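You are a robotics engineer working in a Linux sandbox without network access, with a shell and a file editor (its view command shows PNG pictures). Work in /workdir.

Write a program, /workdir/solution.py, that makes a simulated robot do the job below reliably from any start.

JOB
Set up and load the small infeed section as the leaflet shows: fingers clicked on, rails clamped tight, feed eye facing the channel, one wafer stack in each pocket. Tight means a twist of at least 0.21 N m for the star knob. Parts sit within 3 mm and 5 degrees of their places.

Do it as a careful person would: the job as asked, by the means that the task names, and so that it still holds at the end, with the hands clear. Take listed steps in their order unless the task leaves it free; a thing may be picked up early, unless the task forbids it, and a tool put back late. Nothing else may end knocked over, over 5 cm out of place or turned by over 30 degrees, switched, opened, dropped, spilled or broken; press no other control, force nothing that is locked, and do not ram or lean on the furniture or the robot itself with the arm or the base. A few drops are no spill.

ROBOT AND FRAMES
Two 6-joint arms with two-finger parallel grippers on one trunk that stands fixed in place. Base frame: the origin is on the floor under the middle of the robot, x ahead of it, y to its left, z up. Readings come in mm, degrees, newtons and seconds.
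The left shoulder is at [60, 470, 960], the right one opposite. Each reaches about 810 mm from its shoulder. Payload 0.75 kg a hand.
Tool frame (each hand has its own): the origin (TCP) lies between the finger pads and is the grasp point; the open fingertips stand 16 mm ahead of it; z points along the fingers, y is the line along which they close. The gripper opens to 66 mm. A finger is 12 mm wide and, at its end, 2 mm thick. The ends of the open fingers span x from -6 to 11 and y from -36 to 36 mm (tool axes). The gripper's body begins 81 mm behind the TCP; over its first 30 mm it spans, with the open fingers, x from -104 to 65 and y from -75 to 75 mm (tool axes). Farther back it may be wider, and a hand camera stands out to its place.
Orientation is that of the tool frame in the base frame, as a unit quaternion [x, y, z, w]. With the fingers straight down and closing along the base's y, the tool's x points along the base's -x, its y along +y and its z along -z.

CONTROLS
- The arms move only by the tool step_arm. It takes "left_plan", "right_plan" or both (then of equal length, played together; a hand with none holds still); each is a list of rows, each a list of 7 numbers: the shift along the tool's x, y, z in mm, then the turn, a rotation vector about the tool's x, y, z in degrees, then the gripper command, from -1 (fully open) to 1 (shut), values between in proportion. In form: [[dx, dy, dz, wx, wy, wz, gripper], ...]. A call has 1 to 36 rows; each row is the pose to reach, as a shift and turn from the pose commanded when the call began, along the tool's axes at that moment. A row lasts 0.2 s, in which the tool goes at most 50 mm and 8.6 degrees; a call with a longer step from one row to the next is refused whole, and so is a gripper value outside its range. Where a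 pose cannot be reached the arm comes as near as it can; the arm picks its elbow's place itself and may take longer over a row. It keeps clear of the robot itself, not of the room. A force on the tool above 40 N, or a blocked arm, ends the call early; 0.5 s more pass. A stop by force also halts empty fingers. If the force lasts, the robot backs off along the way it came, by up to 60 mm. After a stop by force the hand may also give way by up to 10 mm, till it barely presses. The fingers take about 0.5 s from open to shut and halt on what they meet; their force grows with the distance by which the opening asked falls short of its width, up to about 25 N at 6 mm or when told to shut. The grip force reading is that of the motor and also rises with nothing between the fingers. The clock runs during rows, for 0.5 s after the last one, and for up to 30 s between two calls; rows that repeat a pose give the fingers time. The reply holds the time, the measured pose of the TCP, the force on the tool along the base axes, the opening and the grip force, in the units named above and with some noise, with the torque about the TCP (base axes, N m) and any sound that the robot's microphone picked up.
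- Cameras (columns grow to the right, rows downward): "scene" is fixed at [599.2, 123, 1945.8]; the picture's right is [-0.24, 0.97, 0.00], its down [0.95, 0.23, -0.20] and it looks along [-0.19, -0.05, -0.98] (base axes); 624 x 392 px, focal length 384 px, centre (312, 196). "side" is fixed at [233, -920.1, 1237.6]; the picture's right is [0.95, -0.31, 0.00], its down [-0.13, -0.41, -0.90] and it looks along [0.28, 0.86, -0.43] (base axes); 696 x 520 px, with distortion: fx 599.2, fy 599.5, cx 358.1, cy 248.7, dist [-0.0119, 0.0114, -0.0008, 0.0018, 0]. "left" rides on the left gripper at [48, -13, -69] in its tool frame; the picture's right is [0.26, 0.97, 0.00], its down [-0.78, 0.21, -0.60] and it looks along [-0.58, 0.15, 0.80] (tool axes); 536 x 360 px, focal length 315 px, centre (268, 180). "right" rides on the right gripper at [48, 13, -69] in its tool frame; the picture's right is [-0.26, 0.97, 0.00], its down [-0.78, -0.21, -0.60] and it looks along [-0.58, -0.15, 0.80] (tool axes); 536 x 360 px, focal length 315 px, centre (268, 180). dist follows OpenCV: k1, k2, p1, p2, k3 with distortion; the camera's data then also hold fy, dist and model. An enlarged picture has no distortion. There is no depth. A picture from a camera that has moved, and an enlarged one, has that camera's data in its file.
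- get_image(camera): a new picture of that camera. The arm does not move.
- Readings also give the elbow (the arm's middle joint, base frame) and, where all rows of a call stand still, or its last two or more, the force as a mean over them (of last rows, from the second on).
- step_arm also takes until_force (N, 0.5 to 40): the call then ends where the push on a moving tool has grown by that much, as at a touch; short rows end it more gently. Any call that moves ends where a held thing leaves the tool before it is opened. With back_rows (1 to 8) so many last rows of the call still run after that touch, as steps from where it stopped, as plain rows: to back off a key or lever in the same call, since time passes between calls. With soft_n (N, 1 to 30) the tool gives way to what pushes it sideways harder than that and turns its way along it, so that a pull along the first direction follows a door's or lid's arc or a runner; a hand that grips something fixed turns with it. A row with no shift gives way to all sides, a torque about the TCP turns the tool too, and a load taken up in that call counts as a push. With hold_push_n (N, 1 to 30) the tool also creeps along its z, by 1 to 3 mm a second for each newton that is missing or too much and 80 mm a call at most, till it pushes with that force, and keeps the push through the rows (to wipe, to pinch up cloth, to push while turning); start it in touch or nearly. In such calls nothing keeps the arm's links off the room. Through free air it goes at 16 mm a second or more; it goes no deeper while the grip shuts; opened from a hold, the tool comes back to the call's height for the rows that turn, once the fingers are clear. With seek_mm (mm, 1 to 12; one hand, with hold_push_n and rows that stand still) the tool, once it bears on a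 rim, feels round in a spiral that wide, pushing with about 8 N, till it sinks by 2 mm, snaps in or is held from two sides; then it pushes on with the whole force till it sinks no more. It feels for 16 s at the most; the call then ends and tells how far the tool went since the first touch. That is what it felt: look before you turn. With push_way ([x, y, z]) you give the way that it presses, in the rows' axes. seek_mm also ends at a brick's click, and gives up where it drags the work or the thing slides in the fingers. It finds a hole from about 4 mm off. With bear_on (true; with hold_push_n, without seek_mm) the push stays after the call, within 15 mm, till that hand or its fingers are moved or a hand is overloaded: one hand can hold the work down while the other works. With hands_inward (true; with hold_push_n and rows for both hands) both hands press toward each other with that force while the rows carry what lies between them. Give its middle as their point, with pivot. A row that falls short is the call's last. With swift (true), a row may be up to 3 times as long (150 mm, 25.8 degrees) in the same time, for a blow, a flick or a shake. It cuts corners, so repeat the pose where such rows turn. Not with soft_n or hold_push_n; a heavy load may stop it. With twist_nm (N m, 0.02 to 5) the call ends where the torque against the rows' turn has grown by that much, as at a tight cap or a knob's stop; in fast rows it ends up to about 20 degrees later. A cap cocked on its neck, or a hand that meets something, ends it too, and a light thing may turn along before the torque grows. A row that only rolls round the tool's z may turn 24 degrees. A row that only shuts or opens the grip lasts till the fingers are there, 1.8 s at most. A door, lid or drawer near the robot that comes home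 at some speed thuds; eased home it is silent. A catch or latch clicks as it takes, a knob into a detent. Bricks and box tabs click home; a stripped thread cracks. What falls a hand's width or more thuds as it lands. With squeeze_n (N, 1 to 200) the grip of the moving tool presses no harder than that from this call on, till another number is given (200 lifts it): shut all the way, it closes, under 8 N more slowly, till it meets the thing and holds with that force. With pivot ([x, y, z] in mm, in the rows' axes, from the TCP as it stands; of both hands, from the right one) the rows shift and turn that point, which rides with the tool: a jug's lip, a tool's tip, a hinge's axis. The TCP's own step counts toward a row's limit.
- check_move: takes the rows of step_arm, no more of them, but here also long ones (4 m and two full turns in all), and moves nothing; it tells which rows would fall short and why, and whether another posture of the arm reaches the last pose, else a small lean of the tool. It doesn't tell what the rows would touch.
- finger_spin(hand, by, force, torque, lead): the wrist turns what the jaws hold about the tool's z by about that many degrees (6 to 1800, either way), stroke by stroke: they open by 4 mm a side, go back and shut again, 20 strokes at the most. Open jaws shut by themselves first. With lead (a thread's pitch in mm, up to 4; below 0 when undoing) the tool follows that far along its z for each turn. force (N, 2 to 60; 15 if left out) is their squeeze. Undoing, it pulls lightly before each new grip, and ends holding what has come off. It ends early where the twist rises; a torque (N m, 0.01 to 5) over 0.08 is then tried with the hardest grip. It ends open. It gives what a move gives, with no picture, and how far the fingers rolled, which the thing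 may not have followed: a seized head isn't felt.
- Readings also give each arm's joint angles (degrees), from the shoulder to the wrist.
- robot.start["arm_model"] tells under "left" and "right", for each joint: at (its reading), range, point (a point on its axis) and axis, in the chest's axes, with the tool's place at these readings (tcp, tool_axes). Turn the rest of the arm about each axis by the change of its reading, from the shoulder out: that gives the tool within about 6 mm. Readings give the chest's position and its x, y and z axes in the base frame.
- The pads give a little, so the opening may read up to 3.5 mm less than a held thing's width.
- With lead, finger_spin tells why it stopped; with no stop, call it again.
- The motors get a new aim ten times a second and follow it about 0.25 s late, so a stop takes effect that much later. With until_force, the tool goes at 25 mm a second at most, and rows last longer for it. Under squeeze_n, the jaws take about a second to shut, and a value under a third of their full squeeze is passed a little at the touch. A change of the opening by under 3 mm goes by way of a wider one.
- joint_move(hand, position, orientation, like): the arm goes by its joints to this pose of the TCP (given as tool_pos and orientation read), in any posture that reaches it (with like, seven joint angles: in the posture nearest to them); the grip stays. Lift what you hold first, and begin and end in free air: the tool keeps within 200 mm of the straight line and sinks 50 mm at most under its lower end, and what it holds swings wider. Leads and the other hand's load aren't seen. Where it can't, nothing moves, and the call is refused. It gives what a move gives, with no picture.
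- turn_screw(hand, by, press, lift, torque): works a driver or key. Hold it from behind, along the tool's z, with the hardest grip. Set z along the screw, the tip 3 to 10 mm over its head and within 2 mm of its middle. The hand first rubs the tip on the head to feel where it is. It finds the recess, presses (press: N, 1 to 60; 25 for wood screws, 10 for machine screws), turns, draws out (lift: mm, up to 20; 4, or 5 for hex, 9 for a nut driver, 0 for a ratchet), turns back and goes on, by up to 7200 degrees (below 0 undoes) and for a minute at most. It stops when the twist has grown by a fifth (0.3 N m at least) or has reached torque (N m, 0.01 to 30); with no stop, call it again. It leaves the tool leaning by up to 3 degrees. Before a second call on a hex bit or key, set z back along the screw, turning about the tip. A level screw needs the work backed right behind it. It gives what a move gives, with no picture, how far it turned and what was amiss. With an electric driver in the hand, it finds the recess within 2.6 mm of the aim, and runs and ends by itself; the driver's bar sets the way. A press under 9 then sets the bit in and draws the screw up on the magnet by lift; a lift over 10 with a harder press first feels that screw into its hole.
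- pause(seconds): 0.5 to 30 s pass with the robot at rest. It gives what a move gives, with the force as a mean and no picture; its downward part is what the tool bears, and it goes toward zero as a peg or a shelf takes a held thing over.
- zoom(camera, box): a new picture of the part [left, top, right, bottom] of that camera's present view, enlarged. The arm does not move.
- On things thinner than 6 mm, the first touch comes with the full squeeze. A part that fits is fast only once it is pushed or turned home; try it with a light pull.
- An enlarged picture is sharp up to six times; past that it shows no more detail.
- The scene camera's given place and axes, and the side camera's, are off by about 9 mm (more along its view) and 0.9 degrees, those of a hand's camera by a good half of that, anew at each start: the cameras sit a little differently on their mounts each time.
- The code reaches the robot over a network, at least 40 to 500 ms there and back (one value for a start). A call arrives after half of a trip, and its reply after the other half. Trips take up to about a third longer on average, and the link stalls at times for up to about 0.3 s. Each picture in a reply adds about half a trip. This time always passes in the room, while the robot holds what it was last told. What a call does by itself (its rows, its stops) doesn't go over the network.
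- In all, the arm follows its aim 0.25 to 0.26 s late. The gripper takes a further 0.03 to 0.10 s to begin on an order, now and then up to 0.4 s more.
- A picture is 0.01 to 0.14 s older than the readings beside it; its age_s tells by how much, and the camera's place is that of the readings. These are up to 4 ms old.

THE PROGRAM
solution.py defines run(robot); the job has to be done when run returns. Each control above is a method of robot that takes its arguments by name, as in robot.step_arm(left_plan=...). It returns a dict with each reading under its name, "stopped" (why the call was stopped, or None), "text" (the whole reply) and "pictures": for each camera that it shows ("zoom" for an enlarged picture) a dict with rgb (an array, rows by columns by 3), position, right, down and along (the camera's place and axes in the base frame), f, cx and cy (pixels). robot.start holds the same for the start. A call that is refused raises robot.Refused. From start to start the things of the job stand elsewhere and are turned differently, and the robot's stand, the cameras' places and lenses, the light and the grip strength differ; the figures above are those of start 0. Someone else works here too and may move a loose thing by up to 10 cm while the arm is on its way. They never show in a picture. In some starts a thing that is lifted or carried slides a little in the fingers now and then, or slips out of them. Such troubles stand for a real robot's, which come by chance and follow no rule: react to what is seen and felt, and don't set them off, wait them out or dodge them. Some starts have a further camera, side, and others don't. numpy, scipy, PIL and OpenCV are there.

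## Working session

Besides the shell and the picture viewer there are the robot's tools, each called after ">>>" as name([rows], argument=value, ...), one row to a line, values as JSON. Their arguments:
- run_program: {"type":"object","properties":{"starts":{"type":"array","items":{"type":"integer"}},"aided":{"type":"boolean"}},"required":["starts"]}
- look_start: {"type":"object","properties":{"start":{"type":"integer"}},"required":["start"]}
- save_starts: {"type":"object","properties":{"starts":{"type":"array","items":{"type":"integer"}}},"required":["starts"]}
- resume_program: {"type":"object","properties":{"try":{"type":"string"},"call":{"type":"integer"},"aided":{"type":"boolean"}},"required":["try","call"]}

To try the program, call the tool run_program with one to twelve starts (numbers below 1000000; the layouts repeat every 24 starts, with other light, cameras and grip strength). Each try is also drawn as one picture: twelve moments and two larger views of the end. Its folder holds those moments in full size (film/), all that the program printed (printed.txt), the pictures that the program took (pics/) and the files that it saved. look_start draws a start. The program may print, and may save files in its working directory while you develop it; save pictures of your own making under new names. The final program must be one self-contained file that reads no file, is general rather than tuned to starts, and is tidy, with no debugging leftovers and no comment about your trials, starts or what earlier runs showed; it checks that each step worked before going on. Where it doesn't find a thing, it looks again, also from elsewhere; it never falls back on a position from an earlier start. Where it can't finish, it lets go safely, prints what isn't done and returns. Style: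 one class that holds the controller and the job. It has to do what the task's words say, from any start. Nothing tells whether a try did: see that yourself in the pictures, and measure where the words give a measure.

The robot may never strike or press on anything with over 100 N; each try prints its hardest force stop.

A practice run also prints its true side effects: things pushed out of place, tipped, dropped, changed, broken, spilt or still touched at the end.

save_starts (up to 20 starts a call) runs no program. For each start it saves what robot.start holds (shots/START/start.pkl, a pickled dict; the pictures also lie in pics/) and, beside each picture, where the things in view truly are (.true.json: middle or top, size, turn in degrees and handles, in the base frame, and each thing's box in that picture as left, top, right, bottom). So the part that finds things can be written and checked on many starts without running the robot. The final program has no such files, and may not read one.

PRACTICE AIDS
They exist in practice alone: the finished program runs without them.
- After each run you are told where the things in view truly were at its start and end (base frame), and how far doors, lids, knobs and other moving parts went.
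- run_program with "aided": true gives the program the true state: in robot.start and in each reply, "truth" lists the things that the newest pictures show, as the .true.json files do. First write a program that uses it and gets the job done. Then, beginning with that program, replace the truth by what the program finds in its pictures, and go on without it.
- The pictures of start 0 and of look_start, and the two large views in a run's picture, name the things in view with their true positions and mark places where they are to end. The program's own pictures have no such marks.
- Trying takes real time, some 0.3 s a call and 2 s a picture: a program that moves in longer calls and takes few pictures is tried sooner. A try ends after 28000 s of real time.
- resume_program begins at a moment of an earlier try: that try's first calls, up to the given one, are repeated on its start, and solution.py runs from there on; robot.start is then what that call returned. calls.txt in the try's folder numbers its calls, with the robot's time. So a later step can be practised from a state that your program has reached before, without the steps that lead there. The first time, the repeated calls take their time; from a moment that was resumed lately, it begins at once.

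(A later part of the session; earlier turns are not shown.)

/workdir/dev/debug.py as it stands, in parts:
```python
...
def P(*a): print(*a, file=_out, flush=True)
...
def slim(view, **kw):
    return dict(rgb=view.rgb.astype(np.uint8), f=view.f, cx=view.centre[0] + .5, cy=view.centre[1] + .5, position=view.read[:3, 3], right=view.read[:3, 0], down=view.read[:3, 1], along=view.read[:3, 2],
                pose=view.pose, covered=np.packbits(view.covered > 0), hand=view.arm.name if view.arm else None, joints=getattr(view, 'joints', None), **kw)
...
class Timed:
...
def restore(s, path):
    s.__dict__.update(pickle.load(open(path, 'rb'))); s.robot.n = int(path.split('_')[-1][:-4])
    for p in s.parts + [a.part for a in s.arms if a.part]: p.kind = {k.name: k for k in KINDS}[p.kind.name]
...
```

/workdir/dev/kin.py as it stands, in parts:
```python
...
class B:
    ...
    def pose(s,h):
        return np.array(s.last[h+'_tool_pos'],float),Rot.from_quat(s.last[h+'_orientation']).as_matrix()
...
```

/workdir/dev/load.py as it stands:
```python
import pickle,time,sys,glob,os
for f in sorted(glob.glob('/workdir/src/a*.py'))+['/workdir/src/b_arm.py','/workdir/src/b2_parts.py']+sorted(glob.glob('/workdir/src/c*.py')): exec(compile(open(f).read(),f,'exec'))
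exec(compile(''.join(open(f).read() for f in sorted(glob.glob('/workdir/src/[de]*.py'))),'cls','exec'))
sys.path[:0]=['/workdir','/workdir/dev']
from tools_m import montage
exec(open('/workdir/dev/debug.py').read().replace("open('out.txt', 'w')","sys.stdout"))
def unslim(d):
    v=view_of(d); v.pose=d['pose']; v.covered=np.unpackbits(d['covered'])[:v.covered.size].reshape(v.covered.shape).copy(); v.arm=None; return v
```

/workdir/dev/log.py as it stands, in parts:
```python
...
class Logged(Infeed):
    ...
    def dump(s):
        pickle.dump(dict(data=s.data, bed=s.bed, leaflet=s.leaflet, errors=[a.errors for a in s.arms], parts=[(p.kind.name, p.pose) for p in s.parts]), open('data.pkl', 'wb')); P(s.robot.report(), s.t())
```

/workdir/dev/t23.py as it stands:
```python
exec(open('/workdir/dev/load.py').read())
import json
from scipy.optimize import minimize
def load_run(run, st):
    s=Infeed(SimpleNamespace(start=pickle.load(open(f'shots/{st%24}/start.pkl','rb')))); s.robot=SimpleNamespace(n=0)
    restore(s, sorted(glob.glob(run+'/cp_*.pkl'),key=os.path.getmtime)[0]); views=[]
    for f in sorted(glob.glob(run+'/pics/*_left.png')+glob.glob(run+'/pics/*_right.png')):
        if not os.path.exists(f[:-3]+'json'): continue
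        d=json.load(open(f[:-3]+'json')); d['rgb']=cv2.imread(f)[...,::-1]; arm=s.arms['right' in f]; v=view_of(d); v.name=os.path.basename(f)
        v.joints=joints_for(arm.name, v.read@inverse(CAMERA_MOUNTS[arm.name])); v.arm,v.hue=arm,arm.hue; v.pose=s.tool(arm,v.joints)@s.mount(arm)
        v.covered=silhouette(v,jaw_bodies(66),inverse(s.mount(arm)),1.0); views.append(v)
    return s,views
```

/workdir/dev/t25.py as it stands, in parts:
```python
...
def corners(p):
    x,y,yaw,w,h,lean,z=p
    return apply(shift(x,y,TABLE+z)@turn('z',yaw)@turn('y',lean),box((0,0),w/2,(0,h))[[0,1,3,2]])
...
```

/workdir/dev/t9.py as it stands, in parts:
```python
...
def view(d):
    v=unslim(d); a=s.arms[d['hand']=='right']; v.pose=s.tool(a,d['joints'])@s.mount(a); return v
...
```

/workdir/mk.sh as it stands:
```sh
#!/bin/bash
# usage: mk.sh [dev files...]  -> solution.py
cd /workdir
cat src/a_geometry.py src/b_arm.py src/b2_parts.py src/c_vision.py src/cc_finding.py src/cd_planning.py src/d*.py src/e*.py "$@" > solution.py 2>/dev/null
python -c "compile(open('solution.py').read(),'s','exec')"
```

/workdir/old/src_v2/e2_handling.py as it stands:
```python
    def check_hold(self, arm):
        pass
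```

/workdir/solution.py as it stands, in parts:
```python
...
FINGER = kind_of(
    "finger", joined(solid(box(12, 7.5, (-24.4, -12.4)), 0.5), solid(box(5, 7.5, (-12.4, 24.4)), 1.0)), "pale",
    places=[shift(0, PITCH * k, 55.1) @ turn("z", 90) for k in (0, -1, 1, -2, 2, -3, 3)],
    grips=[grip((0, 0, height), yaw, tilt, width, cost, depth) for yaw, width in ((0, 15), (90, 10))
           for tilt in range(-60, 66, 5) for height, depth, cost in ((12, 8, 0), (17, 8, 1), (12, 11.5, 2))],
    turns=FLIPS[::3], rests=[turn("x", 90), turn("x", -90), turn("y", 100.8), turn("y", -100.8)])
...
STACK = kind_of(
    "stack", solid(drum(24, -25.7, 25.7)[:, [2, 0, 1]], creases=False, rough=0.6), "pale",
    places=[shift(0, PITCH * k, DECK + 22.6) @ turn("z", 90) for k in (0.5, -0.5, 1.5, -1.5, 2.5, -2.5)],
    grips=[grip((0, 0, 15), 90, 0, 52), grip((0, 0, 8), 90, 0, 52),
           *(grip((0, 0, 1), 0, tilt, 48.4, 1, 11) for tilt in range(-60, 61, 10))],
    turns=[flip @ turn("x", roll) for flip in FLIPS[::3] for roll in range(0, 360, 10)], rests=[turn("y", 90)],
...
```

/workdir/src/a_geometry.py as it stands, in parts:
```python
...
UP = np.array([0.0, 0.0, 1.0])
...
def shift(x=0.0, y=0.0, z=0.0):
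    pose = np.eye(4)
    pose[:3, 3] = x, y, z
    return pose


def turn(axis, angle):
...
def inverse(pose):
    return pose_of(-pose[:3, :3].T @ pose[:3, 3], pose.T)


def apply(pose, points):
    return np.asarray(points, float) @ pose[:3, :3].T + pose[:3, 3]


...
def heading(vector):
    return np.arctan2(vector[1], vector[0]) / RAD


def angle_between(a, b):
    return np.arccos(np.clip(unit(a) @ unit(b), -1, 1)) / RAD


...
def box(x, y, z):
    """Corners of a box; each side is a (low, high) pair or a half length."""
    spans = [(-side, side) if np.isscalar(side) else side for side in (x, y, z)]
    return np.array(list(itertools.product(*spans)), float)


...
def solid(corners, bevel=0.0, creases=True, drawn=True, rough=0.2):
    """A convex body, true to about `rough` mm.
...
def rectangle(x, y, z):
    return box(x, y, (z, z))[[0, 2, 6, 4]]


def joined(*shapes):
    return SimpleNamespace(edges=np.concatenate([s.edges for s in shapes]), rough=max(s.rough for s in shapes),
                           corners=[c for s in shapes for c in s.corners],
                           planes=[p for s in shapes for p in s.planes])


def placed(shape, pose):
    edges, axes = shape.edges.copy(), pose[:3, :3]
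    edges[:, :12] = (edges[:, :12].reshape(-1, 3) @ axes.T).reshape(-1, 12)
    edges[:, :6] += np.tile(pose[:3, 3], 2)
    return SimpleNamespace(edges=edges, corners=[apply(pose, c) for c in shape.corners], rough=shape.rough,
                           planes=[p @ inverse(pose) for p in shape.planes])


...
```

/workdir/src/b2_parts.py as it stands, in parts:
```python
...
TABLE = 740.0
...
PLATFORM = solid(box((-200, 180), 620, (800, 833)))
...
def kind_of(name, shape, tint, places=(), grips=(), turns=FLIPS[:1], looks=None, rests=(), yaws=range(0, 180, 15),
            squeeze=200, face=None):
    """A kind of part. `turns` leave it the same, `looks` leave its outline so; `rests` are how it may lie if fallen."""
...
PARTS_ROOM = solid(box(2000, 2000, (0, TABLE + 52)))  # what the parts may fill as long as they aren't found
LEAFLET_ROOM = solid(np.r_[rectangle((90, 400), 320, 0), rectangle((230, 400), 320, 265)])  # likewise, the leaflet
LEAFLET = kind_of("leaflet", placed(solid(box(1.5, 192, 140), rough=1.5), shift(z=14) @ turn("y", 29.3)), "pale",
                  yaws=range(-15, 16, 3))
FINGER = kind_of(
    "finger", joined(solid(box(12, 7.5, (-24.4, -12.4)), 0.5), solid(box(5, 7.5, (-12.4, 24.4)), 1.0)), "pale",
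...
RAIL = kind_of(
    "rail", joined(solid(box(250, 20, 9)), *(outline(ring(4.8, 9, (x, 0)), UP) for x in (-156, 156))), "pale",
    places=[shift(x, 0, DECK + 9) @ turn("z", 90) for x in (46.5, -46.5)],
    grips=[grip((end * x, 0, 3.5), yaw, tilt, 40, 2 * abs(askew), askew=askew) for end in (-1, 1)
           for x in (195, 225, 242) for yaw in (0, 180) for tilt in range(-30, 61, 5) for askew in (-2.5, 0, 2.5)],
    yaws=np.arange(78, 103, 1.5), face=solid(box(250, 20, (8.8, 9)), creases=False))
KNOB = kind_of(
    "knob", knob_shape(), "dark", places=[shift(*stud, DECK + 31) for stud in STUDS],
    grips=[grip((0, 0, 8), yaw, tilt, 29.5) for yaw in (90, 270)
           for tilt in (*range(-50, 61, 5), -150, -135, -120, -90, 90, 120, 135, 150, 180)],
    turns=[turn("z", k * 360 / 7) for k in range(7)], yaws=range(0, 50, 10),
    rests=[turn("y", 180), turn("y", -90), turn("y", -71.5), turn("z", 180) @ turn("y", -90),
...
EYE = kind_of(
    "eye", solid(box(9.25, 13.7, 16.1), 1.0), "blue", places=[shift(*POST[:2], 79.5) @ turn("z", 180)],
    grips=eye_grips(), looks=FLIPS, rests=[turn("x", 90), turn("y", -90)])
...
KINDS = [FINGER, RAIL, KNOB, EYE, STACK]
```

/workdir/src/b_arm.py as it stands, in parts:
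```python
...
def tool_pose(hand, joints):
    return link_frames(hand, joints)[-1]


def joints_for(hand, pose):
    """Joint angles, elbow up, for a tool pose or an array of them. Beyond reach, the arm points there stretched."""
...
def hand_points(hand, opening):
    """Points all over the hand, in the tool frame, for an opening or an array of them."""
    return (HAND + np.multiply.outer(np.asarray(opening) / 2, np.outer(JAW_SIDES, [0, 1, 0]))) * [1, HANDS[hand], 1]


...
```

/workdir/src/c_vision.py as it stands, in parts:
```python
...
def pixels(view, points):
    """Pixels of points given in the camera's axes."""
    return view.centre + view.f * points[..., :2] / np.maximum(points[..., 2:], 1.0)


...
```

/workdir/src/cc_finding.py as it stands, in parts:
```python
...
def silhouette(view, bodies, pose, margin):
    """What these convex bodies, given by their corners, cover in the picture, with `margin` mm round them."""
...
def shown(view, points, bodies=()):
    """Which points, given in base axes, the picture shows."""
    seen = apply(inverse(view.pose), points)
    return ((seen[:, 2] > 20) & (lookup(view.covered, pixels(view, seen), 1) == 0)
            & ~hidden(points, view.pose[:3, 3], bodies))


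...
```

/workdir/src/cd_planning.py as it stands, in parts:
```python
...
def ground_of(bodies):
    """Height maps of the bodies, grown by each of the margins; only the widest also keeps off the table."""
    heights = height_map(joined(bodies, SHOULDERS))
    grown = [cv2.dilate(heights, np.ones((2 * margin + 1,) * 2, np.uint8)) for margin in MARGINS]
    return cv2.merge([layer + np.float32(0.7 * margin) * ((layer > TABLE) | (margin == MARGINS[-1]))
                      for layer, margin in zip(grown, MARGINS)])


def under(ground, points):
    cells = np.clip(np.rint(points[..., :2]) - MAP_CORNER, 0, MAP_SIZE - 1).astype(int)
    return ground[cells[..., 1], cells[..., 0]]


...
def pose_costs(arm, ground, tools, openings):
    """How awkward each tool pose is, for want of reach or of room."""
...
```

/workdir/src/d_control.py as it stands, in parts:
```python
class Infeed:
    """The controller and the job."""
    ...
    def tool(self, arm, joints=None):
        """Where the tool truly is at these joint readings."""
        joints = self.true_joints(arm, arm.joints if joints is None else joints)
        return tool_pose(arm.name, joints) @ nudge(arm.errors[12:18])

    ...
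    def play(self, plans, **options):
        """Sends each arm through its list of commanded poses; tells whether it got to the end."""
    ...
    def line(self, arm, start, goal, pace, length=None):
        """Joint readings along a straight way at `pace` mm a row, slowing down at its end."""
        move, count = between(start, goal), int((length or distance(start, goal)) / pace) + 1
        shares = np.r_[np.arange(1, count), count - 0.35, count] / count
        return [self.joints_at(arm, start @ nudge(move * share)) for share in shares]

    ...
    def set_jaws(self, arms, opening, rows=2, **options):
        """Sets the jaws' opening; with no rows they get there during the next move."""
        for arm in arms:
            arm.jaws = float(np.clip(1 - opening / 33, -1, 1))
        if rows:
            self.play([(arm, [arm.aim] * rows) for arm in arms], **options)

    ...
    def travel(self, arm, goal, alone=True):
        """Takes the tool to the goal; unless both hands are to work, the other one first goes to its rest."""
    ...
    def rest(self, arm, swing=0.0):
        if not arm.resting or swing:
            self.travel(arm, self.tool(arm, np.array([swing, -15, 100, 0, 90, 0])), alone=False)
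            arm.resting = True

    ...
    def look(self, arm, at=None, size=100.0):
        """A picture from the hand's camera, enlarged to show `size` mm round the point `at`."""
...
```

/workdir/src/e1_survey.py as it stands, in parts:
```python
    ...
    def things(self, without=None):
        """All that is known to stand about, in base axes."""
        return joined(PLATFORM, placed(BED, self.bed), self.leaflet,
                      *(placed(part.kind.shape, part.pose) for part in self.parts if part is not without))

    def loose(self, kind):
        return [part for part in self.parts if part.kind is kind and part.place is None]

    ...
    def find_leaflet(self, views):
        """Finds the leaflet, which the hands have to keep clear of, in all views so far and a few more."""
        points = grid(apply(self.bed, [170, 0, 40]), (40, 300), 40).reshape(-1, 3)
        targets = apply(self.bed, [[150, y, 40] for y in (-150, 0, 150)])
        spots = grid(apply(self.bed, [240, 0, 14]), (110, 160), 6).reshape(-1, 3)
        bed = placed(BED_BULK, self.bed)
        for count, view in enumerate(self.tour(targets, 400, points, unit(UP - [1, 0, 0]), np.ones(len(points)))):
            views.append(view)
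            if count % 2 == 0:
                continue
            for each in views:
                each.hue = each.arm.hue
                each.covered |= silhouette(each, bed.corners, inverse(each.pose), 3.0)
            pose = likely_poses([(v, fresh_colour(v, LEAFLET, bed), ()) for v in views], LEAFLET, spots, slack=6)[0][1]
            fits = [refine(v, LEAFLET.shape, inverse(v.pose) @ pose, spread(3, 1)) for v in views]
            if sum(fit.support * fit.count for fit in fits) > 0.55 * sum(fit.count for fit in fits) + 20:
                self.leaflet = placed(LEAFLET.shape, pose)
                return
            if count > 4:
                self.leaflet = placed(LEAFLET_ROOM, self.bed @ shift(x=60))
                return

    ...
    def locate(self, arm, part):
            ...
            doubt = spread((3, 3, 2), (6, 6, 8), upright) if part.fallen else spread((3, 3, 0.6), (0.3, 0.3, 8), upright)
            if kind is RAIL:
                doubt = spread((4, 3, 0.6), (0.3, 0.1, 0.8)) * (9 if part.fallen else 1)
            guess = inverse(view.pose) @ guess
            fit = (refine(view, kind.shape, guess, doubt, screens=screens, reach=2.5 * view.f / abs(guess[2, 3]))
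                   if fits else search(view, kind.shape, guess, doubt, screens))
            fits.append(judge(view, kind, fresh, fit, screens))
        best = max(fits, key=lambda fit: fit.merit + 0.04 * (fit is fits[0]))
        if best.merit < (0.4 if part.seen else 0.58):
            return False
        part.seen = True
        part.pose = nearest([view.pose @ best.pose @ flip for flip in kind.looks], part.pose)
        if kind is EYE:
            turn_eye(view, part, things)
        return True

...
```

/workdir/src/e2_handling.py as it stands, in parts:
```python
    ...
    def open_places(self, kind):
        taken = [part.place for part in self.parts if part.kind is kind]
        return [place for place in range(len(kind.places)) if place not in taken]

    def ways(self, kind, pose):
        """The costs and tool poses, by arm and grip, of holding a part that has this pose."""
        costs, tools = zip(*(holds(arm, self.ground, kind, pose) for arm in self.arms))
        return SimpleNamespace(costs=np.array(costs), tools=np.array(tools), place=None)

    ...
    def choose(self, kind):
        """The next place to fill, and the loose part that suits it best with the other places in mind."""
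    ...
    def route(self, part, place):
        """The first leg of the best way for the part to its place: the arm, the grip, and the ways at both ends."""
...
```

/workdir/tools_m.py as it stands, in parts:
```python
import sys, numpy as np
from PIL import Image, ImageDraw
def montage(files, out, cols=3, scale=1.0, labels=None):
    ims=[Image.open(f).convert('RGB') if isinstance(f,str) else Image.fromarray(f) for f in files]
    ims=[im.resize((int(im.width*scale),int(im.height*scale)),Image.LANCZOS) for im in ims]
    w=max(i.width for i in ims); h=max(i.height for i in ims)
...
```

View /workdir/tmp/m2.png

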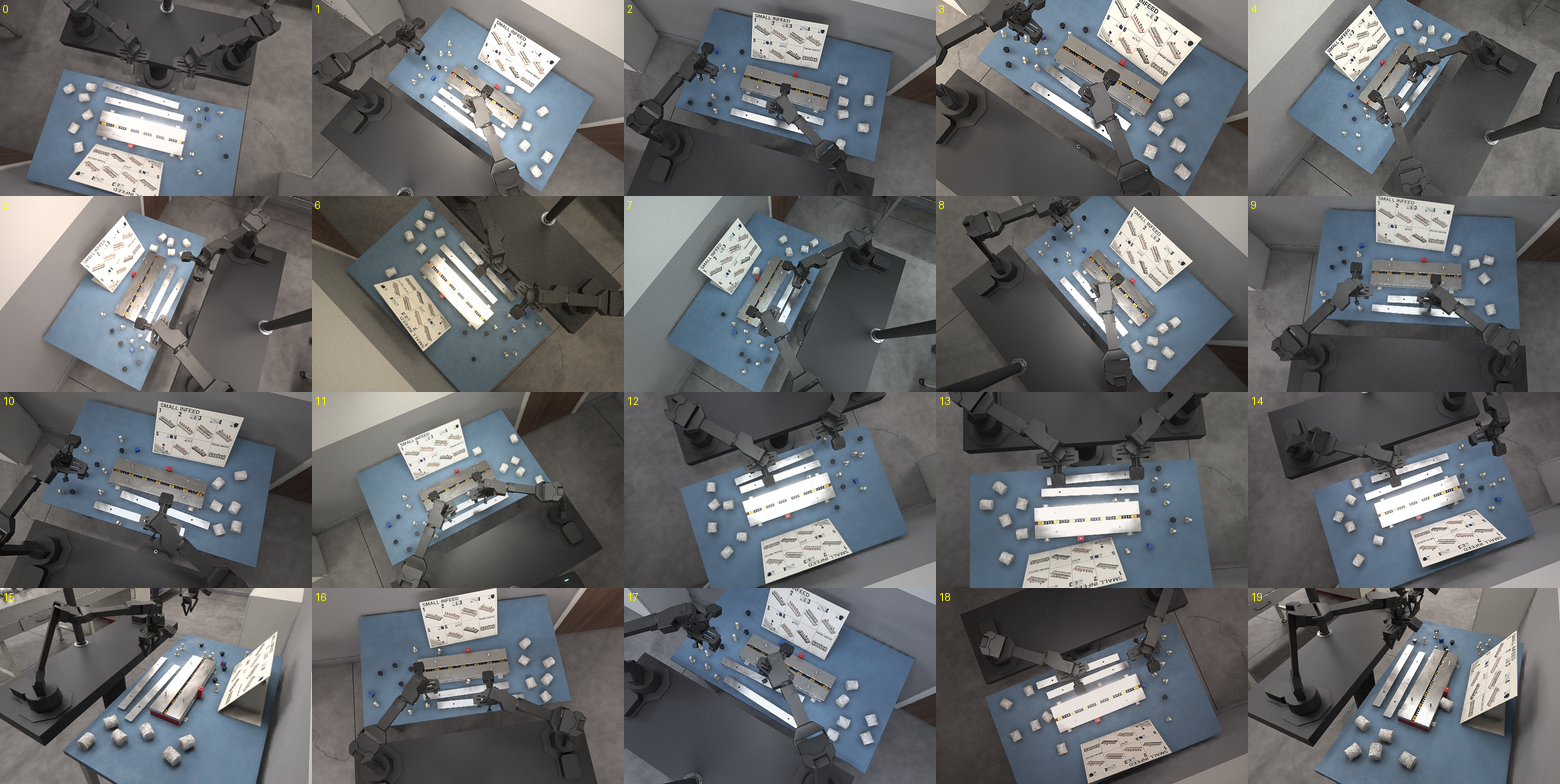

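```bash
cd /workdir && cat > dev/ed.py <<'EOF'
def sub(path, old, new):
    path = '/workdir/src/' + path if '/' not in path else path
    s = open(path).read(); assert s.count(old) == 1, (path, old, s.count(old)); open(path, 'w').write(s.replace(old, new))
def cut(path, start, end, new):
    path = '/workdir/src/' + path if '/' not in path else path
    s = open(path).read(); assert s.count(start) == 1, (path, start, s.count(start)); a = s.index(start); b = s.index(end, a + 1) if end else len(s); open(path, 'w').write(s[:a] + new + s[b:])
EOF
python - <<'EOF'
exec(open('/workdir/dev/ed.py').read())
cut('b2_parts.py', 'LEAFLET_ROOM =', 'FINGER = ', '''LEAFLET_ROOM = solid(np.r_[rectangle((90, 400), 340, 0), rectangle((230, 400), 340, 270)])  # likewise, the leaflet
LEAFLET = kind_of("leaflet", placed(solid(box(1.5, 210.5, 149), rough=1.5), turn("y", 30)), "pale",
                  yaws=range(-12, 13, 2))
LEAFLET_STAND = solid(np.r_[rectangle((-82, 160), 218, -134), rectangle((74, 82), 218, 136)])
''')
sub('e1_survey.py', '[240, 0, 14]', '[240, 0, 4]')
sub('e1_survey.py', 'self.leaflet = placed(LEAFLET.shape, pose)', 'self.leaflet = placed(LEAFLET_STAND, pose)')
sub('e1_survey.py', '''        if best.merit < (0.4 if part.seen else 0.58):
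            return False
''', '''        plain = kind is RAIL or shown(view, apply(view.pose @ best.pose, kind.points), things.planes).mean() > 0.4
        if best.merit < (0.4 if part.seen else 0.62 if plain else 1):
            return False
''')
EOF
cat > dev/t26.py <<'EOF'
exec(open('/workdir/dev/t23.py').read())
ims=[]
for st in (0,1,12,15):
    s,V=load_run(f'runs/018_start{st}',st); n=int([l for l in open(f'runs/018_start{st}/out.txt') if l.startswith('leaflet')][0].split('[')[1].split()[0])
    V=[v for v in V if 0<int(v.name[:3])<=n+1]; s.tour=lambda *a: iter(V[-2:]); s.leaflet=None; s.find_leaflet(V[:-2]); c=s.leaflet.corners[0]; print(st,c[:2].mean(0)-s.bed[:3,3],heading(c[1]-c[0]))
    for v in V[-2:]:
        im=v.rgb.astype(np.uint8).copy(); m=silhouette(v,[c],inverse(v.pose),2.); im[cv2.dilate(m,np.ones((3,3)))>m]=255,0,255; ims.append(im)
cv2.imwrite('tmp/m1.png',cv2.resize(np.vstack([np.hstack(ims[i:i+4]) for i in range(0,len(ims),4)])[...,::-1],None,fx=.6,fy=.6,interpolation=cv2.INTER_AREA))
EOF
time python dev/t26.py
```

```text
0 [128.05 -37.94  -0.21] 88.0
1 [188.   -24.15  -0.16] 90.0
12 [170.   -30.11  -0.29] 90.0
15 [182.01 112.94  -0.18] 92.0
real	0m15.489s
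user	0m15.090s
sys	0m0.428s
```

View /workdir/tmp/m1.png

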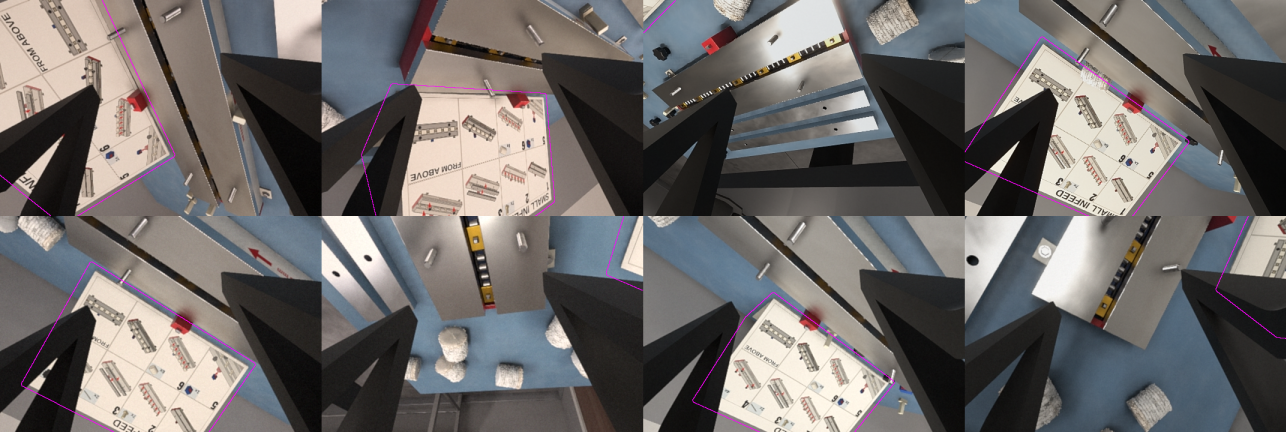

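```bash
cd /workdir; cat > dev/t27.py <<'EOF'
exec(open('/workdir/dev/load.py').read())
L=pickle.load(open('tmp/layouts.pkl','rb'))
def layout(st):
    s=Infeed(SimpleNamespace(start=pickle.load(open(f'shots/{st}/start.pkl','rb')))); s.bed=L[st][0]
    s.leaflet=placed(LEAFLET_STAND,s.bed@shift(207 if s.bed[0,3]>590 else 250,0,134))
    mk=lambda k,T: SimpleNamespace(kind=k,pose=T,place=None,fallen=False,seen=True,votes=np.zeros(4),trouble=0,tight=False)
    for t in L[st][1]:
        k=[k for k in KINDS if k.name in t['name']][0]; s.parts.append(mk(k,shift(*t['centre'][:2],TABLE)@turn('z',t['yaw'])@k.rests[0]))
    rng=np.random.default_rng(st)
    for k in (KNOB,KNOB,KNOB,EYE):
        while True:
            p=np.array([rng.uniform(300,700),s.bed[1,3]+rng.uniform(300,520),TABLE])
            if all(np.linalg.norm(p-q.pose[:3,3])>60 for q in s.parts): break
        s.parts.append(mk(k,shift(*p)@turn('z',rng.uniform(0,360))@k.rests[0]))
    return s
def tiltof(T): return round(angle_between(T[:3,2],-UP))
if __name__=='__main__':
  for st in map(int,sys.argv[1:]):
    s=layout(st); t0=time.time(); out=[]
    for kind in KINDS:
        out.append('\n   '+kind.name)
        while s.open_places(kind):
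            if kind is RAIL:
                p=s.loose(RAIL)[0]; p.place=s.open_places(RAIL)[0]; p.pose=s.bed@RAIL.places[p.place]; continue
            part,place=s.choose(kind)
            for leg in range(4):
                try: arm,g,goal,pl=s.route(part,place)
                except RuntimeError as e: out.append('FAIL%s'%part.pose[:2,3]); goal,pl=s.bed@kind.places[place],place
                else: out.append('%s%.0f/%.0f%s'%(arm.name[0],s.dbg[1],s.dbg[2],'' if pl is not None else '>%d,%d,%d>'%tuple(goal[:3,3])))
                part.pose,part.place=goal,pl
                if pl is not None: break
    print(st,s.bed[:2,3].round(),round(time.time()-t0),' '.join(out))
EOF
python dev/t27.py 0 1 5 15
```

```text
0 [605.  30.] 12 
   finger l1/6 l1/1>415,-79,764> r1/3 l0/1 l0/1>415,-79,764> r1/1 l3/2 l17/2>415,-79,764> r1/0 l59/1 
   rail 
   knob l1/4 l0/1>415,20,753> r1/4 l0/1 l0/0>415,20,753> r1/2 
   eye FAIL[469.07 336.48] 
   stack r0/0>375,20,764> l0/9 FAIL[ 673. -373.] r0/0>375,50,764> l0/8 r0/9 r0/0>375,70,764> l0/8 r9/2>375,-59,764> r0/8
1 [506. -20.] 22 
   finger l1/2 l0/0>463,39,809> r0/1 l0/1 l0/0>463,9,809> r1/0 l0/0 l0/0>463,0,809> r0/1 l1/0 
   rail 
   knob l0/2 l0/0>305,-50,752> r0/1 l0/1 l1/1>305,-50,752> r0/1 
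   eye l0/0>305,-10,756> r1/2 
   stack r0/9 r0/8 r0/0>305,39,763> l1/5 r1/4 r0/0>305,49,763> l1/4 r67/8
5 [605.  30.] 11 
   finger l1/6 l0/1>415,-30,764> r1/3 l1/1 l0/1>415,-40,764> r1/1 l1/0 l3/1>415,-80,764> r1/0 l9/1 
   rail 
   knob l1/4 l0/1>415,19,752> r1/4 l0/1 l0/0>415,19,752> r1/2 
   eye FAIL[497.21 478.42] 
   stack r0/0>375,19,763> l0/9 FAIL[ 450. -433.] r0/0>375,49,763> l0/8 r0/9 r2/1>355,9,763> l0/8 r0/8
15 [504.  18.] 21 
   finger l0/1 l1/6 l1/0 l0/0>461,-41,810> r0/0 l0/0 l0/0>461,8,810> r0/1 FAIL[649.  80.] 
   rail 
   knob l0/1 l1/0>303,-51,753> r0/1 l0/1 l0/0>363,28,753> r0/1 
   eye l0/0>303,-1,756> r1/4 
   stack r0/0>303,28,764> l0/8 r0/8 r0/0>303,38,764> l1/4 r1/5 r1/0>303,78,764> l1/4 r1/4
```

```bash
cd /workdir && cat > dev/t28.py <<'EOF'
__name__='x'; exec(open('/workdir/dev/t27.py').read())
def why(s,kind,pose,n=3,grips=None):
    grips=grips or kind.grips; res=[]
    for arm in s.arms:
        tools=((pose@kind.turns)[:,None]@np.array([g.pose for g in grips])); op=np.broadcast_to([g.width+6 for g in grips],tools.shape[:2]).ravel(); gi=np.broadcast_to(np.arange(len(grips)),tools.shape[:2]).ravel(); tools=tools.reshape(-1,4,4)
        ok=(abs(tools[:,2,1])<.2)&(tools[:,2,2]<-.1); c=pose_costs(arm,s.ground,tools[ok],op[ok])
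        for i in np.argsort(c)[:n]: res.append((c[i],arm,tools[ok][i],op[ok][i],gi[ok][i]))
    for c,arm,T,o,g in sorted(res,key=lambda r:r[0])[:n]:
        if np.isinf(c): print('   inf'); break
        pts=hand_points(arm.name,o); W=apply(T,pts); sh=under(s.ground,W)-W[:,2:]; q=joints_for(arm.name,T); m=np.argmax(sh.max(0)>0); k=sh[:,m].argmax()
        print('   %.0f'%c,arm.name[0],'g',g,'tilt',tiltof(T),'head %.0f'%heading(-T[:,0]),'q',q.round().astype(int),'short',sh.max(0)[:4].round(1),'pt',pts[k].round(),'at',apply(inverse(s.bed),W[k]).round())
def fill(s,kinds):
    for kind in kinds:
        for k,p in enumerate([p for p in s.parts if p.kind is kind]): p.place=k; p.pose=s.bed@kind.places[k]
def part_at(s,x,y): return min(s.parts,key=lambda p:np.hypot(p.pose[0,3]-x,p.pose[1,3]-y))
EOF
cat > dev/t29.py <<'EOF'
exec(open('/workdir/dev/t28.py').read())
for st in range(20):
    s=layout(st)
    for kind in (FINGER,KNOB,STACK):
        if kind is not FINGER: fill(s,KINDS[:KINDS.index(kind)])
        todo=s.loose(kind)
        while todo:
            cs=[]
            for p in todo: s.ground=ground_of(s.things(p)); cs.append(s.ways(kind,p.pose).costs.min())
            easy=[p for p,c in zip(todo,cs) if c<12]
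            if not easy:
                easy=todo
                for p in todo: print(st,kind.name,p.pose[:2,3],'rel',apply(inverse(s.bed),p.pose[:3,3])[:2].round(),'yaw %.0f'%heading(p.pose[:,0])); s.ground=ground_of(s.things(p)); why(s,kind,p.pose,1)
            for p in easy: p.pose=shift(100,0,700)
            todo=[p for p in todo if not any(p is e for e in easy)]
s=layout(0); fill(s,KINDS[:3]); s.ground=ground_of(s.things()); print('eye'); why(s,EYE,s.bed@EYE.places[0])
fill(s,[EYE]); s.ground=ground_of(s.things())
for k in range(2): print('stack',k); why(s,STACK,s.bed@STACK.places[k])
EOF
time python dev/t29.py
```

```text
0 finger [694. 295.] rel [ 89. 265.] yaw 61
   58 l g 127 tilt 20 head -29 q [ 14  65  36   6  60 -17] short [ 2.9  7.9  8.6 13. ] pt [ 11. -15.   4.] at [ 74. 256.  43.]
0 finger [520.  16.] rel [-85. -14.] yaw 68
   16 l g 137 tilt 35 head -22 q [ 49  53  66 -29  33  48] short [-30.4  11.1  11.8  15.9] pt [-2.  8. 15.] at [-77.  -9.  36.]
1 stack [ 633. -135.] rel [ 127. -115.] yaw -68
   67 r g 0 tilt 20 head 22 q [31 65 36 -4 59 11] short [3.5 4.9 5.6 7. ] pt [ 66.   7. -66.] at [  42. -142.   86.]
3 finger [635. 300.] rel [ 80. 270.] yaw 12
   16 l g 133 tilt 30 head -78 q [  7  56  57  33  61 -85] short [-32.6   9.6  10.3  14.1] pt [ -2. -10.  15.] at [ 72. 261.  37.]
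4 finger [682.  94.] rel [126. 115.] yaw -169
   inf
7 stack [685. -63.] rel [129. -92.] yaw -72
   inf
9 finger [637. 128.] rel [ 82. 148.] yaw -90
   112 l g 133 tilt 30 head 0 q [ 36  64  41 -22  52  46] short [ 6.5  9.9 12.3 13.7] pt [10. -9.  7.] at [ 75. 139.  39.]
9 stack [ 724. -254.] rel [ 169. -234.] yaw 164
   148 r g 12 tilt 41 head -24 q [ 23  64  48 -32  35  64] short [ 8.9 16.3 17.  18.4] pt [ 66.  -3. -82.] at [  63. -213.   55.]
10 finger [755. 367.] rel [199. 287.] yaw 30
   inf
11 stack [ 726. -263.] rel [ 171. -244.] yaw 92
   180 r g 1 tilt 40 head 2 q [ 21  61  52 -24  30  36] short [11.1 12.5 19.4 20.8] pt [ 66.  26. -74.] at [  65. -221.   52.]
12 finger [468.  37.] rel [-87. 158.] yaw 60
   16 l g 128 tilt 20 head -30 q [49 48 70 -9 44 25] short [-1.  12.6 13.3 14.7] pt [-2. 10. 15.] at [-78. 163.  34.]
13 finger [724. 167.] rel [169. 187.] yaw 10
   inf
15 finger [649.  80.] rel [146.  61.] yaw -67
   inf
16 finger [466. -36.] rel [-89. -16.] yaw -44
   16 r g 128 tilt 20 head 46 q [47 47 71 -1 42  1] short [-1.   8.5 13.3 14.7] pt [ -3. -11.  11.] at [-77. -20.  38.]
18 finger [737. 267.] rel [232. 338.] yaw 125
   inf
19 stack [ 610. -166.] rel [105. -96.] yaw 167
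   338 r g 0 tilt 20 head 77 q [ 24  61  43  18  64 -60] short [21.7 25.7 30.  34.3] pt [11. 37.  1.] at [  66. -103.   42.]
eye
   inf
stack 0
   9 l g 0 tilt 40 head -0 q [ 45  57  51 -38  48  65] short [-4.7  0.  10.8 12.2] pt [ -3. -32.  11.] at [-3.  7. 81.]
   9 l g 0 tilt 40 head 180 q [  45   56   53  -38   47 -114] short [-4.6 -0.1 10.3 11.7] pt [-2. 31. 15.] at [-8.  8. 71.]
   10 l g 0 tilt 50 head 180 q [ 47  55  62 -59  41 -94] short [-3.6  0.6 11.8 13.2] pt [ 9. 32. 11.] at [-5.  7. 80.]
stack 1
   inf
real	0m21.998s
user	0m16.609s
sys	0m5.235s
```

```bash
cd /workdir && python - <<'EOF'
import pickle
s=pickle.load(open('shots/0/start.pkl','rb'))
m=s['arm_model']['left']
print({k:v for k,v in m.items() if k!='joints'} if isinstance(m,dict) else '')
for j in (m['joints'] if 'joints' in m else m): print(j)
EOF
grep -rh "joints allow" runs/00[2-7]*/*.txt | head -3 | cut -c1-400; grep -rh "out of reach" runs/*/*.txt | head -5 | cut -c1-500; grep -n "66\|LIM" dev/kin.py | head; grep -rn "JOINT_LIMITS =" runs/0*/solution.py | cut -c1-150 | awk -F: '!s[$3]++'
```

```text
{'at': [49.28, 1.12, 0.01, 78.45, -0.05, 101.02, 49.15], 'range': [[-175.0, 175.0], [-104.0, 70.0], [0.0, 0.0], [2.0, 178.0], [-175.0, 175.0], [-105.0, 126.0], [-175.0, 175.0]], 'point': [[60.0, 470.0, -48.0], [60.0, 470.0, 0.0], [60.0, 470.0, 0.0], [102.7, 420.4, 298.8], [231.0, 271.3, 335.0], [295.1, 196.8, 353.1], [294.5, 197.7, 248.4]], 'axis': [[0.0, 0.0, -1.0], [0.758, 0.6523, 0.0], [0.0, 0.0, 0.0], [0.758, 0.6523, 0.0], [-0.6415, 0.7454, -0.1811], [0.7579, 0.6524, 0.0008], [0.0061, -0.0083, 0.9999]], 'slides': [False, False, False, False, False, False, False], 'tcp': [294.0, 198.4, 153.4], 'tool_axes': [[-1.0, 0.0013, 0.0053], [0.0014, 1.0, 0.0083], [-0.0053, 0.0083, -1.0]]}
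at
range
point
axis
slides
tcp
tool_axes
left joints allow a turn about the tool's z of: [190.0, -160.0]
right joints allow a turn about the tool's z of: [120.0, -220.0]
chest axes: [[1.0, 0.0, 0.0], [0.0, 1.0, 0.0], [0.0, 0.0, 1.0]] dict_keys(['stopped', 'text', 'time_s', 'left_tool_pos', 'left_orientation', 'left_force', 'left_torque', 'left_opening', 'left_gripper_force', 'left_joint angles', 'left_elbow', 'right_tool_pos', 'right_orientation', 'right_force', 'right_torque', 'right_opening', 'right_gripper_force', 'right_joint angles', 'right_elbow', 'right han
right hand out of reach, approached as far as the arm can: row 4 (row 4: the arm is stretched; short by 42.0 mm and 4.0 degrees)
chest axes: [[1.0, 0.0, 0.0], [0.0, 1.0, 0.0], [0.0, 0.0, 1.0]] dict_keys(['stopped', 'text', 'time_s', 'left_tool_pos', 'left_orientation', 'left_force', 'left_torque', 'left_opening', 'left_gripper_force', 'left_joint angles', 'left_elbow', 'right_tool_pos', 'right_orientation', 'right_force', 'right_torque', 'right_opening', 'right_gripper_force', 'right_joint angles', 'right_elbow', 'right hand out of reach, approached as far as the arm can', "right joints allow a turn about the tool's z of"
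runs/012_start6/solution.py:150:JOINT_LIMITS = np.array([[-170, -98, 22, -168, 8, -168], [170, 66, 172, 168, 121, 168]])
runs/018_start0/solution.py:173:JOINT_LIMITS = np.array([[-170, -98, 22, -168, 8, -158], [170, 66, 172, 168, 121, 158]])
```

```bash
cd /workdir && cat >> src/e2_handling.py <<'EOF'
    def check_holds(self):
        pass
EOF
cat > dev/r.py <<'EOF'
def run(robot):
    s = Logged(Timed(robot)); arm = s.arms[0]
    try:
        for a in s.arms: s.rest(a)
        q0 = arm.joints
        def go(q):
            nonlocal q0
            q = np.array(q, float); n = int(abs(q - q0).max() / 4) + 2
            s.play([(arm, [tool_pose('left', x) for x in [*np.linspace(q0, q, n)[1:], q, q]])]); q0 = q; P(q, arm.joints, s.reply['time_s'], s.reply['left_force'])
        for q2, q3 in ((55, 45), (64, 40), (66, 40), (67, 40), (68, 40), (69, 40), (69.7, 40), (66, 25), (66, 18), (66, 14), (66, 12), (68, 25), (60, 40)): go([-5, q2, q3, 0, 20, 0])
        for q6 in (150, 158, 164, 168, 171, 174): go([-5, 20, 60, 0, 80, q6])
        for q5 in (118, 121, 123, 125): go([-5, -10, 70, 0, q5, 0])
        for q5 in (8, 4, 1, -4, -10, 20): go([-5, -10, 110, 30, q5, 0])
    except Exception: P(traceback.format_exc())
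EOF
./mk.sh dev/debug.py dev/log.py dev/r.py
```

```text
(no output)
```

>>> run_program(starts=[0])

```text
start 0: the program ran to its end; ended at 81 s after 35 calls; force stops 0; side effects: none; picture: runs/019_start0/film.png
truly, at the start (base frame, mm): short guide rail middle [377.0, -34.0, 749.0], turned -94.0 degrees; short guide rail middle [459.0, 10.0, 749.0], turned -90.0 degrees; small wafer stack middle [578.0, -315.0, 764.0], turned -43.0 degrees; small wafer stack middle [478.0, -369.0, 764.0], turned 111.0 degrees; small wafer stack middle [448.0, -478.0, 764.0], turned -47.0 degrees; small wafer stack middle [405.0, -347.0, 764.0], turned -89.0 degrees; small wafer stack middle [774.0, -312.0, 764.0], turned -152.0 degrees; small wafer stack middle [673.0, -373.0, 764.0], turned -14.0 degrees; pusher finger middle [655.0, 353.0, 764.0], turned -80.0 degrees; pusher finger middle [517.0, 495.0, 764.0], turned 12.0 degrees; pusher finger middle [747.0, 413.0, 764.0], turned 25.0 degrees; pusher finger middle [694.0, 295.0, 764.0], turned 61.0 degrees; pusher finger middle [378.0, 474.0, 764.0], turned -145.0 degrees; pusher finger middle [387.0, 337.0, 764.0], turned 129.0 degrees; pusher finger middle [520.0, 16.0, 764.0], turned 68.0 degrees; star knob middle [373.0, 389.0, 753.0], turned 138.0 degrees
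truly, at the end (base frame, mm): short guide rail middle [377.0, -34.0, 749.0], turned -94.0 degrees; short guide rail middle [459.0, 10.0, 749.0], turned -90.0 degrees; small wafer stack middle [578.0, -315.0, 764.0], turned -43.0 degrees; small wafer stack middle [478.0, -369.0, 764.0], turned 111.0 degrees; small wafer stack middle [448.0, -478.0, 764.0], turned -47.0 degrees; small wafer stack middle [405.0, -347.0, 764.0], turned -89.0 degrees; small wafer stack middle [774.0, -312.0, 764.0], turned -152.0 degrees; small wafer stack middle [673.0, -373.0, 764.0], turned -14.0 degrees; pusher finger middle [655.0, 353.0, 764.0], turned -80.0 degrees; pusher finger middle [517.0, 495.0, 764.0], turned 12.0 degrees; pusher finger middle [747.0, 413.0, 764.0], turned 25.0 degrees; pusher finger middle [694.0, 295.0, 764.0], turned 61.0 degrees; pusher finger middle [378.0, 474.0, 764.0], turned -145.0 degrees; pusher finger middle [387.0, 337.0, 764.0], turned 129.0 degrees; pusher finger middle [520.0, 16.0, 764.0], turned 68.0 degrees; star knob middle [373.0, 389.0, 753.0], turned 138.0 degrees
```

```bash
cd /workdir && cut -c1-250 $(ls -d runs/* | tail -1)/out.txt
```

```text
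[-5. 55. 45.  0. 20.  0.] [-4.93 54.9  46.82  0.3  19.81 -0.4 ] 16.2 [-15.5, -1.3, 2.8]
[-5. 64. 40.  0. 20.  0.] [-5.24 64.73 40.3   1.   20.39 -1.2 ] 17.9 [-29.9, -3.6, 3.8]
[-5. 66. 40.  0. 20.  0.] [-5.25 66.63 40.32  1.   20.33 -1.2 ] 19.2 [-17.0, -3.2, 5.1]
[-5. 67. 40.  0. 20.  0.] [-5.25 67.69 40.3   1.   20.2  -1.2 ] 20.4 [-20.6, -1.1, 4.4]
[-5. 68. 40.  0. 20.  0.] [-5.23 68.51 40.34  1.   19.85 -1.2 ] 21.7 [6.2, 0.6, 5.1]
[-5. 69. 40.  0. 20.  0.] [-5.24 69.   41.15  1.   19.66 -1.2 ] 23.0 [6.0, 0.9, 4.5]
[-5.  69.7 40.   0.  20.   0. ] [-5.21 69.67 41.27  0.8  19.58 -1.1 ] 24.3 [-3.3, 1.5, 2.4]
[-5. 66. 25.  0. 20.  0.] [-4.87 69.5  24.27 -0.6  21.26  0.7 ] 26.2 [-5.5, 1.1, -6.1]
[-5. 66. 18.  0. 20.  0.] [-4.79 69.4  15.28 -1.2  21.98  1.3 ] 27.6 [-6.6, 1.2, -2.7]
[-5. 66. 14.  0. 20.  0.] [-4.87 69.6  13.69  0.3  21.28 -0.3 ] 29.1 [0.3, 0.1, -5.8]
[-5. 66. 12.  0. 20.  0.] [-4.9  68.73 13.8   0.7  20.19 -0.6 ] 30.4 [1.2, -0.2, -6.6]
[-5. 68. 25.  0. 20.  0.] [-5.01 68.6  26.89  0.5  19.49 -0.7 ] 32.2 [15.6, 2.2, 1.2]
[-5. 60. 40.  0. 20.  0.] [-5.03 63.05 40.78  0.6  19.68 -0.7 ] 34.1 [32.5, 2.8, -6.7]
[ -5.  20.  60.   0.  80. 150.] [ -4.88  22.92  59.62  -0.09  79.91 150.1 ] 43.5 [15.9, 1.6, 2.5]
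[ -5.  20.  60.   0.  80. 158.] [ -5.    22.27  60.48  -0.    79.8  157.8 ] 45.1 [14.6, 1.8, 3.0]
[ -5.  20.  60.   0.  80. 164.] [ -4.99  22.21  60.49   0.    79.79 163.6 ] 46.6 [9.1, -0.5, -1.3]
[ -5.  20.  60.   0.  80. 168.] [ -5.01  22.18  60.49  -0.    79.8  167.6 ] 48.1 [14.1, 2.2, 3.7]
[ -5.  20.  60.   0.  80. 171.] [ -5.01  22.18  60.42  -0.1   79.83 170.8 ] 49.4 [0.9, 1.0, -5.3]
[ -5.  20.  60.   0.  80. 174.] [ -4.96  22.12  60.     0.02  80.09 174.1 ] 50.6 [13.0, 1.1, 5.2]
[ -5. -10.  70.   0. 118.   0.] [ -5.08  -8.7   70.42   0.11 117.62   0.3 ] 61.3 [10.8, 1.7, 7.9]
[ -5. -10.  70.   0. 121.   0.] [ -5.11  -8.7   70.41  -0.01 120.71  -0.1 ] 62.5 [6.3, 0.7, -0.9]
[ -5. -10.  70.   0. 123.   0.] [ -5.1   -8.73  70.39  -0.   122.82  -0.1 ] 63.8 [7.4, 2.6, 5.3]
[ -5. -10.  70.   0. 125.   0.] [ -4.91  -8.76  70.36  -0.11 124.55   0.  ] 65.1 [9.5, 1.2, 6.6]
[ -5. -10. 110.  30.   8.   0.] [ -5.08  -8.94 110.12  28.9    8.51   1.1 ] 72.2 [8.4, 3.8, 3.3]
[ -5. -10. 110.  30.   4.   0.] [ -5.04  -8.98 110.15  32.6    4.67  -2.7 ] 73.6 [9.0, 1.3, 4.0]
[ -5. -10. 110.  30.   1.   0.] [ -4.92  -8.99 110.1   32.3    1.6   -2.4 ] 74.9 [6.6, 1.3, 2.6]
[ -5. -10. 110.  30.  -4.   0.] [ -5.02  -8.99 110.22  29.8   -3.63   0.3 ] 76.3 [6.2, 1.7, 2.8]
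[ -5. -10. 110.  30. -10.   0.] [ -4.9   -9.02 110.31  31.8   -9.9   -1.9 ] 77.8 [-0.2, 0.3, 0.7]
[ -5. -10. 110.  30.  20.   0.] [ -4.94  -9.01 110.31  29.39  20.1    0.5 ] 80.5 [-1.2, 0.6, -3.0]
```

```bash
cd /workdir
cat > dev/r.py <<'EOF'
def run(robot):
    s = Logged(Timed(robot))
    try:
        restore(s, '/workdir/runs/018_start0/cp_80.pkl'); s.ground = ground_of(joined(placed(LEAFLET_ROOM, s.bed), PARTS_ROOM, PLATFORM)); l, r = s.arms
        for a in s.arms: s.rest(a); s.look(a)
        s.set_jaws([r], 30, 0)
        s.travel(l, shift(340, 130, 1030) @ turn('z', -80) @ turn('y', 180 - 40), False)
        for h in (0, 90, 180 + 20, -90):
            s.travel(r, shift(380, -90, 930) @ turn('z', h) @ turn('y', 180), False); v = s.look(l); s.data.append(slim(v, tool=s.tool(r), opening=r.opening))
            v = s.look(l, apply(s.tool(r), [0, 0, -70]), 170); s.data.append(slim(v, tool=s.tool(r), opening=r.opening))
    except Exception: P(traceback.format_exc())
    s.dump()
EOF
./mk.sh dev/debug.py dev/log.py dev/r.py
cat > dev/t30.py <<'EOF'
exec(open('/workdir/dev/load.py').read())
D=pickle.load(open('runs/020_start0/data.pkl','rb'))['data']; ims=[]
B=[box((-33, 30), 75, (-92, -72)), box((42, 66), (-3, 26), (-90, -66)), box((-35, 15), 17, (-140, -92)), box((-130, -70), 22, (-150, -100))] if len(sys.argv)<2 else eval(sys.argv[1])
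for d in D[1::2]:
    v=unslim(d); im=(255*(v.rgb/255)**.5).astype(np.uint8).copy(); k=1.4; im=cv2.resize(im,None,fx=k,fy=k); M=inverse(v.pose)@d['tool']
    for b in B:
        for e in solid(b).edges: uv=(pixels(v,apply(M,e[:6].reshape(2,3)))*k).astype(int); cv2.line(im,tuple(uv[0]),tuple(uv[1]),(255,255,0),1,cv2.LINE_AA)
    ims.append(cv2.resize(im,(750,504)))
cv2.imwrite('tmp/m1.png',np.vstack([np.hstack(ims[:2]),np.hstack(ims[2:])])[...,::-1])
EOF
```

```text
(no output)
```

>>> resume_program(try="018_start0", call=80)

```text
start 0: the program ran to its end; ended at 218 s after 17 calls; force stops 0; side effects: none; picture: runs/020_start0/film.png
truly, at the start (base frame, mm): short guide rail middle [377.0, -34.0, 749.0], turned -94.0 degrees; short guide rail middle [459.0, 10.0, 749.0], turned -90.0 degrees; small wafer stack middle [578.0, -315.0, 764.0], turned -43.0 degrees; small wafer stack middle [478.0, -369.0, 764.0], turned 111.0 degrees; small wafer stack middle [448.0, -478.0, 764.0], turned -47.0 degrees; small wafer stack middle [405.0, -347.0, 764.0], turned -89.0 degrees; small wafer stack middle [774.0, -312.0, 764.0], turned -152.0 degrees; small wafer stack middle [673.0, -373.0, 764.0], turned -14.0 degrees; pusher finger middle [655.0, 353.0, 764.0], turned -80.0 degrees; pusher finger middle [517.0, 495.0, 764.0], turned 12.0 degrees; pusher finger middle [747.0, 413.0, 764.0], turned 25.0 degrees; pusher finger middle [694.0, 295.0, 764.0], turned 61.0 degrees; pusher finger middle [378.0, 474.0, 764.0], turned -145.0 degrees; pusher finger middle [387.0, 337.0, 764.0], turned 129.0 degrees; pusher finger middle [520.0, 16.0, 764.0], turned 68.0 degrees; star knob middle [373.0, 389.0, 753.0], turned 138.0 degrees
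truly, at the end (base frame, mm): short guide rail middle [377.0, -34.0, 749.0], turned -94.0 degrees; short guide rail middle [459.0, 10.0, 749.0], turned -90.0 degrees; small wafer stack middle [578.0, -315.0, 764.0], turned -43.0 degrees; small wafer stack middle [478.0, -369.0, 764.0], turned 111.0 degrees; small wafer stack middle [448.0, -478.0, 764.0], turned -47.0 degrees; small wafer stack middle [405.0, -347.0, 764.0], turned -89.0 degrees; small wafer stack middle [774.0, -312.0, 764.0], turned -152.0 degrees; small wafer stack middle [673.0, -373.0, 764.0], turned -14.0 degrees; pusher finger middle [655.0, 353.0, 764.0], turned -80.0 degrees; pusher finger middle [517.0, 495.0, 764.0], turned 12.0 degrees; pusher finger middle [747.0, 413.0, 764.0], turned 25.0 degrees; pusher finger middle [694.0, 295.0, 764.0], turned 61.0 degrees; pusher finger middle [378.0, 474.0, 764.0], turned -145.0 degrees; pusher finger middle [387.0, 337.0, 764.0], turned 129.0 degrees; pusher finger middle [520.0, 16.0, 764.0], turned 68.0 degrees; star knob middle [373.0, 389.0, 753.0], turned 138.0 degrees
```

```bash
cd /workdir && cut -c1-250 $(ls -d runs/* | tail -1)/out.txt; python dev/t30.py
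```

```text
({'step_arm': (7, 17), 'get_image': (6, 3), 'zoom': (4, 2)}, 23, 1) [97 218]
```

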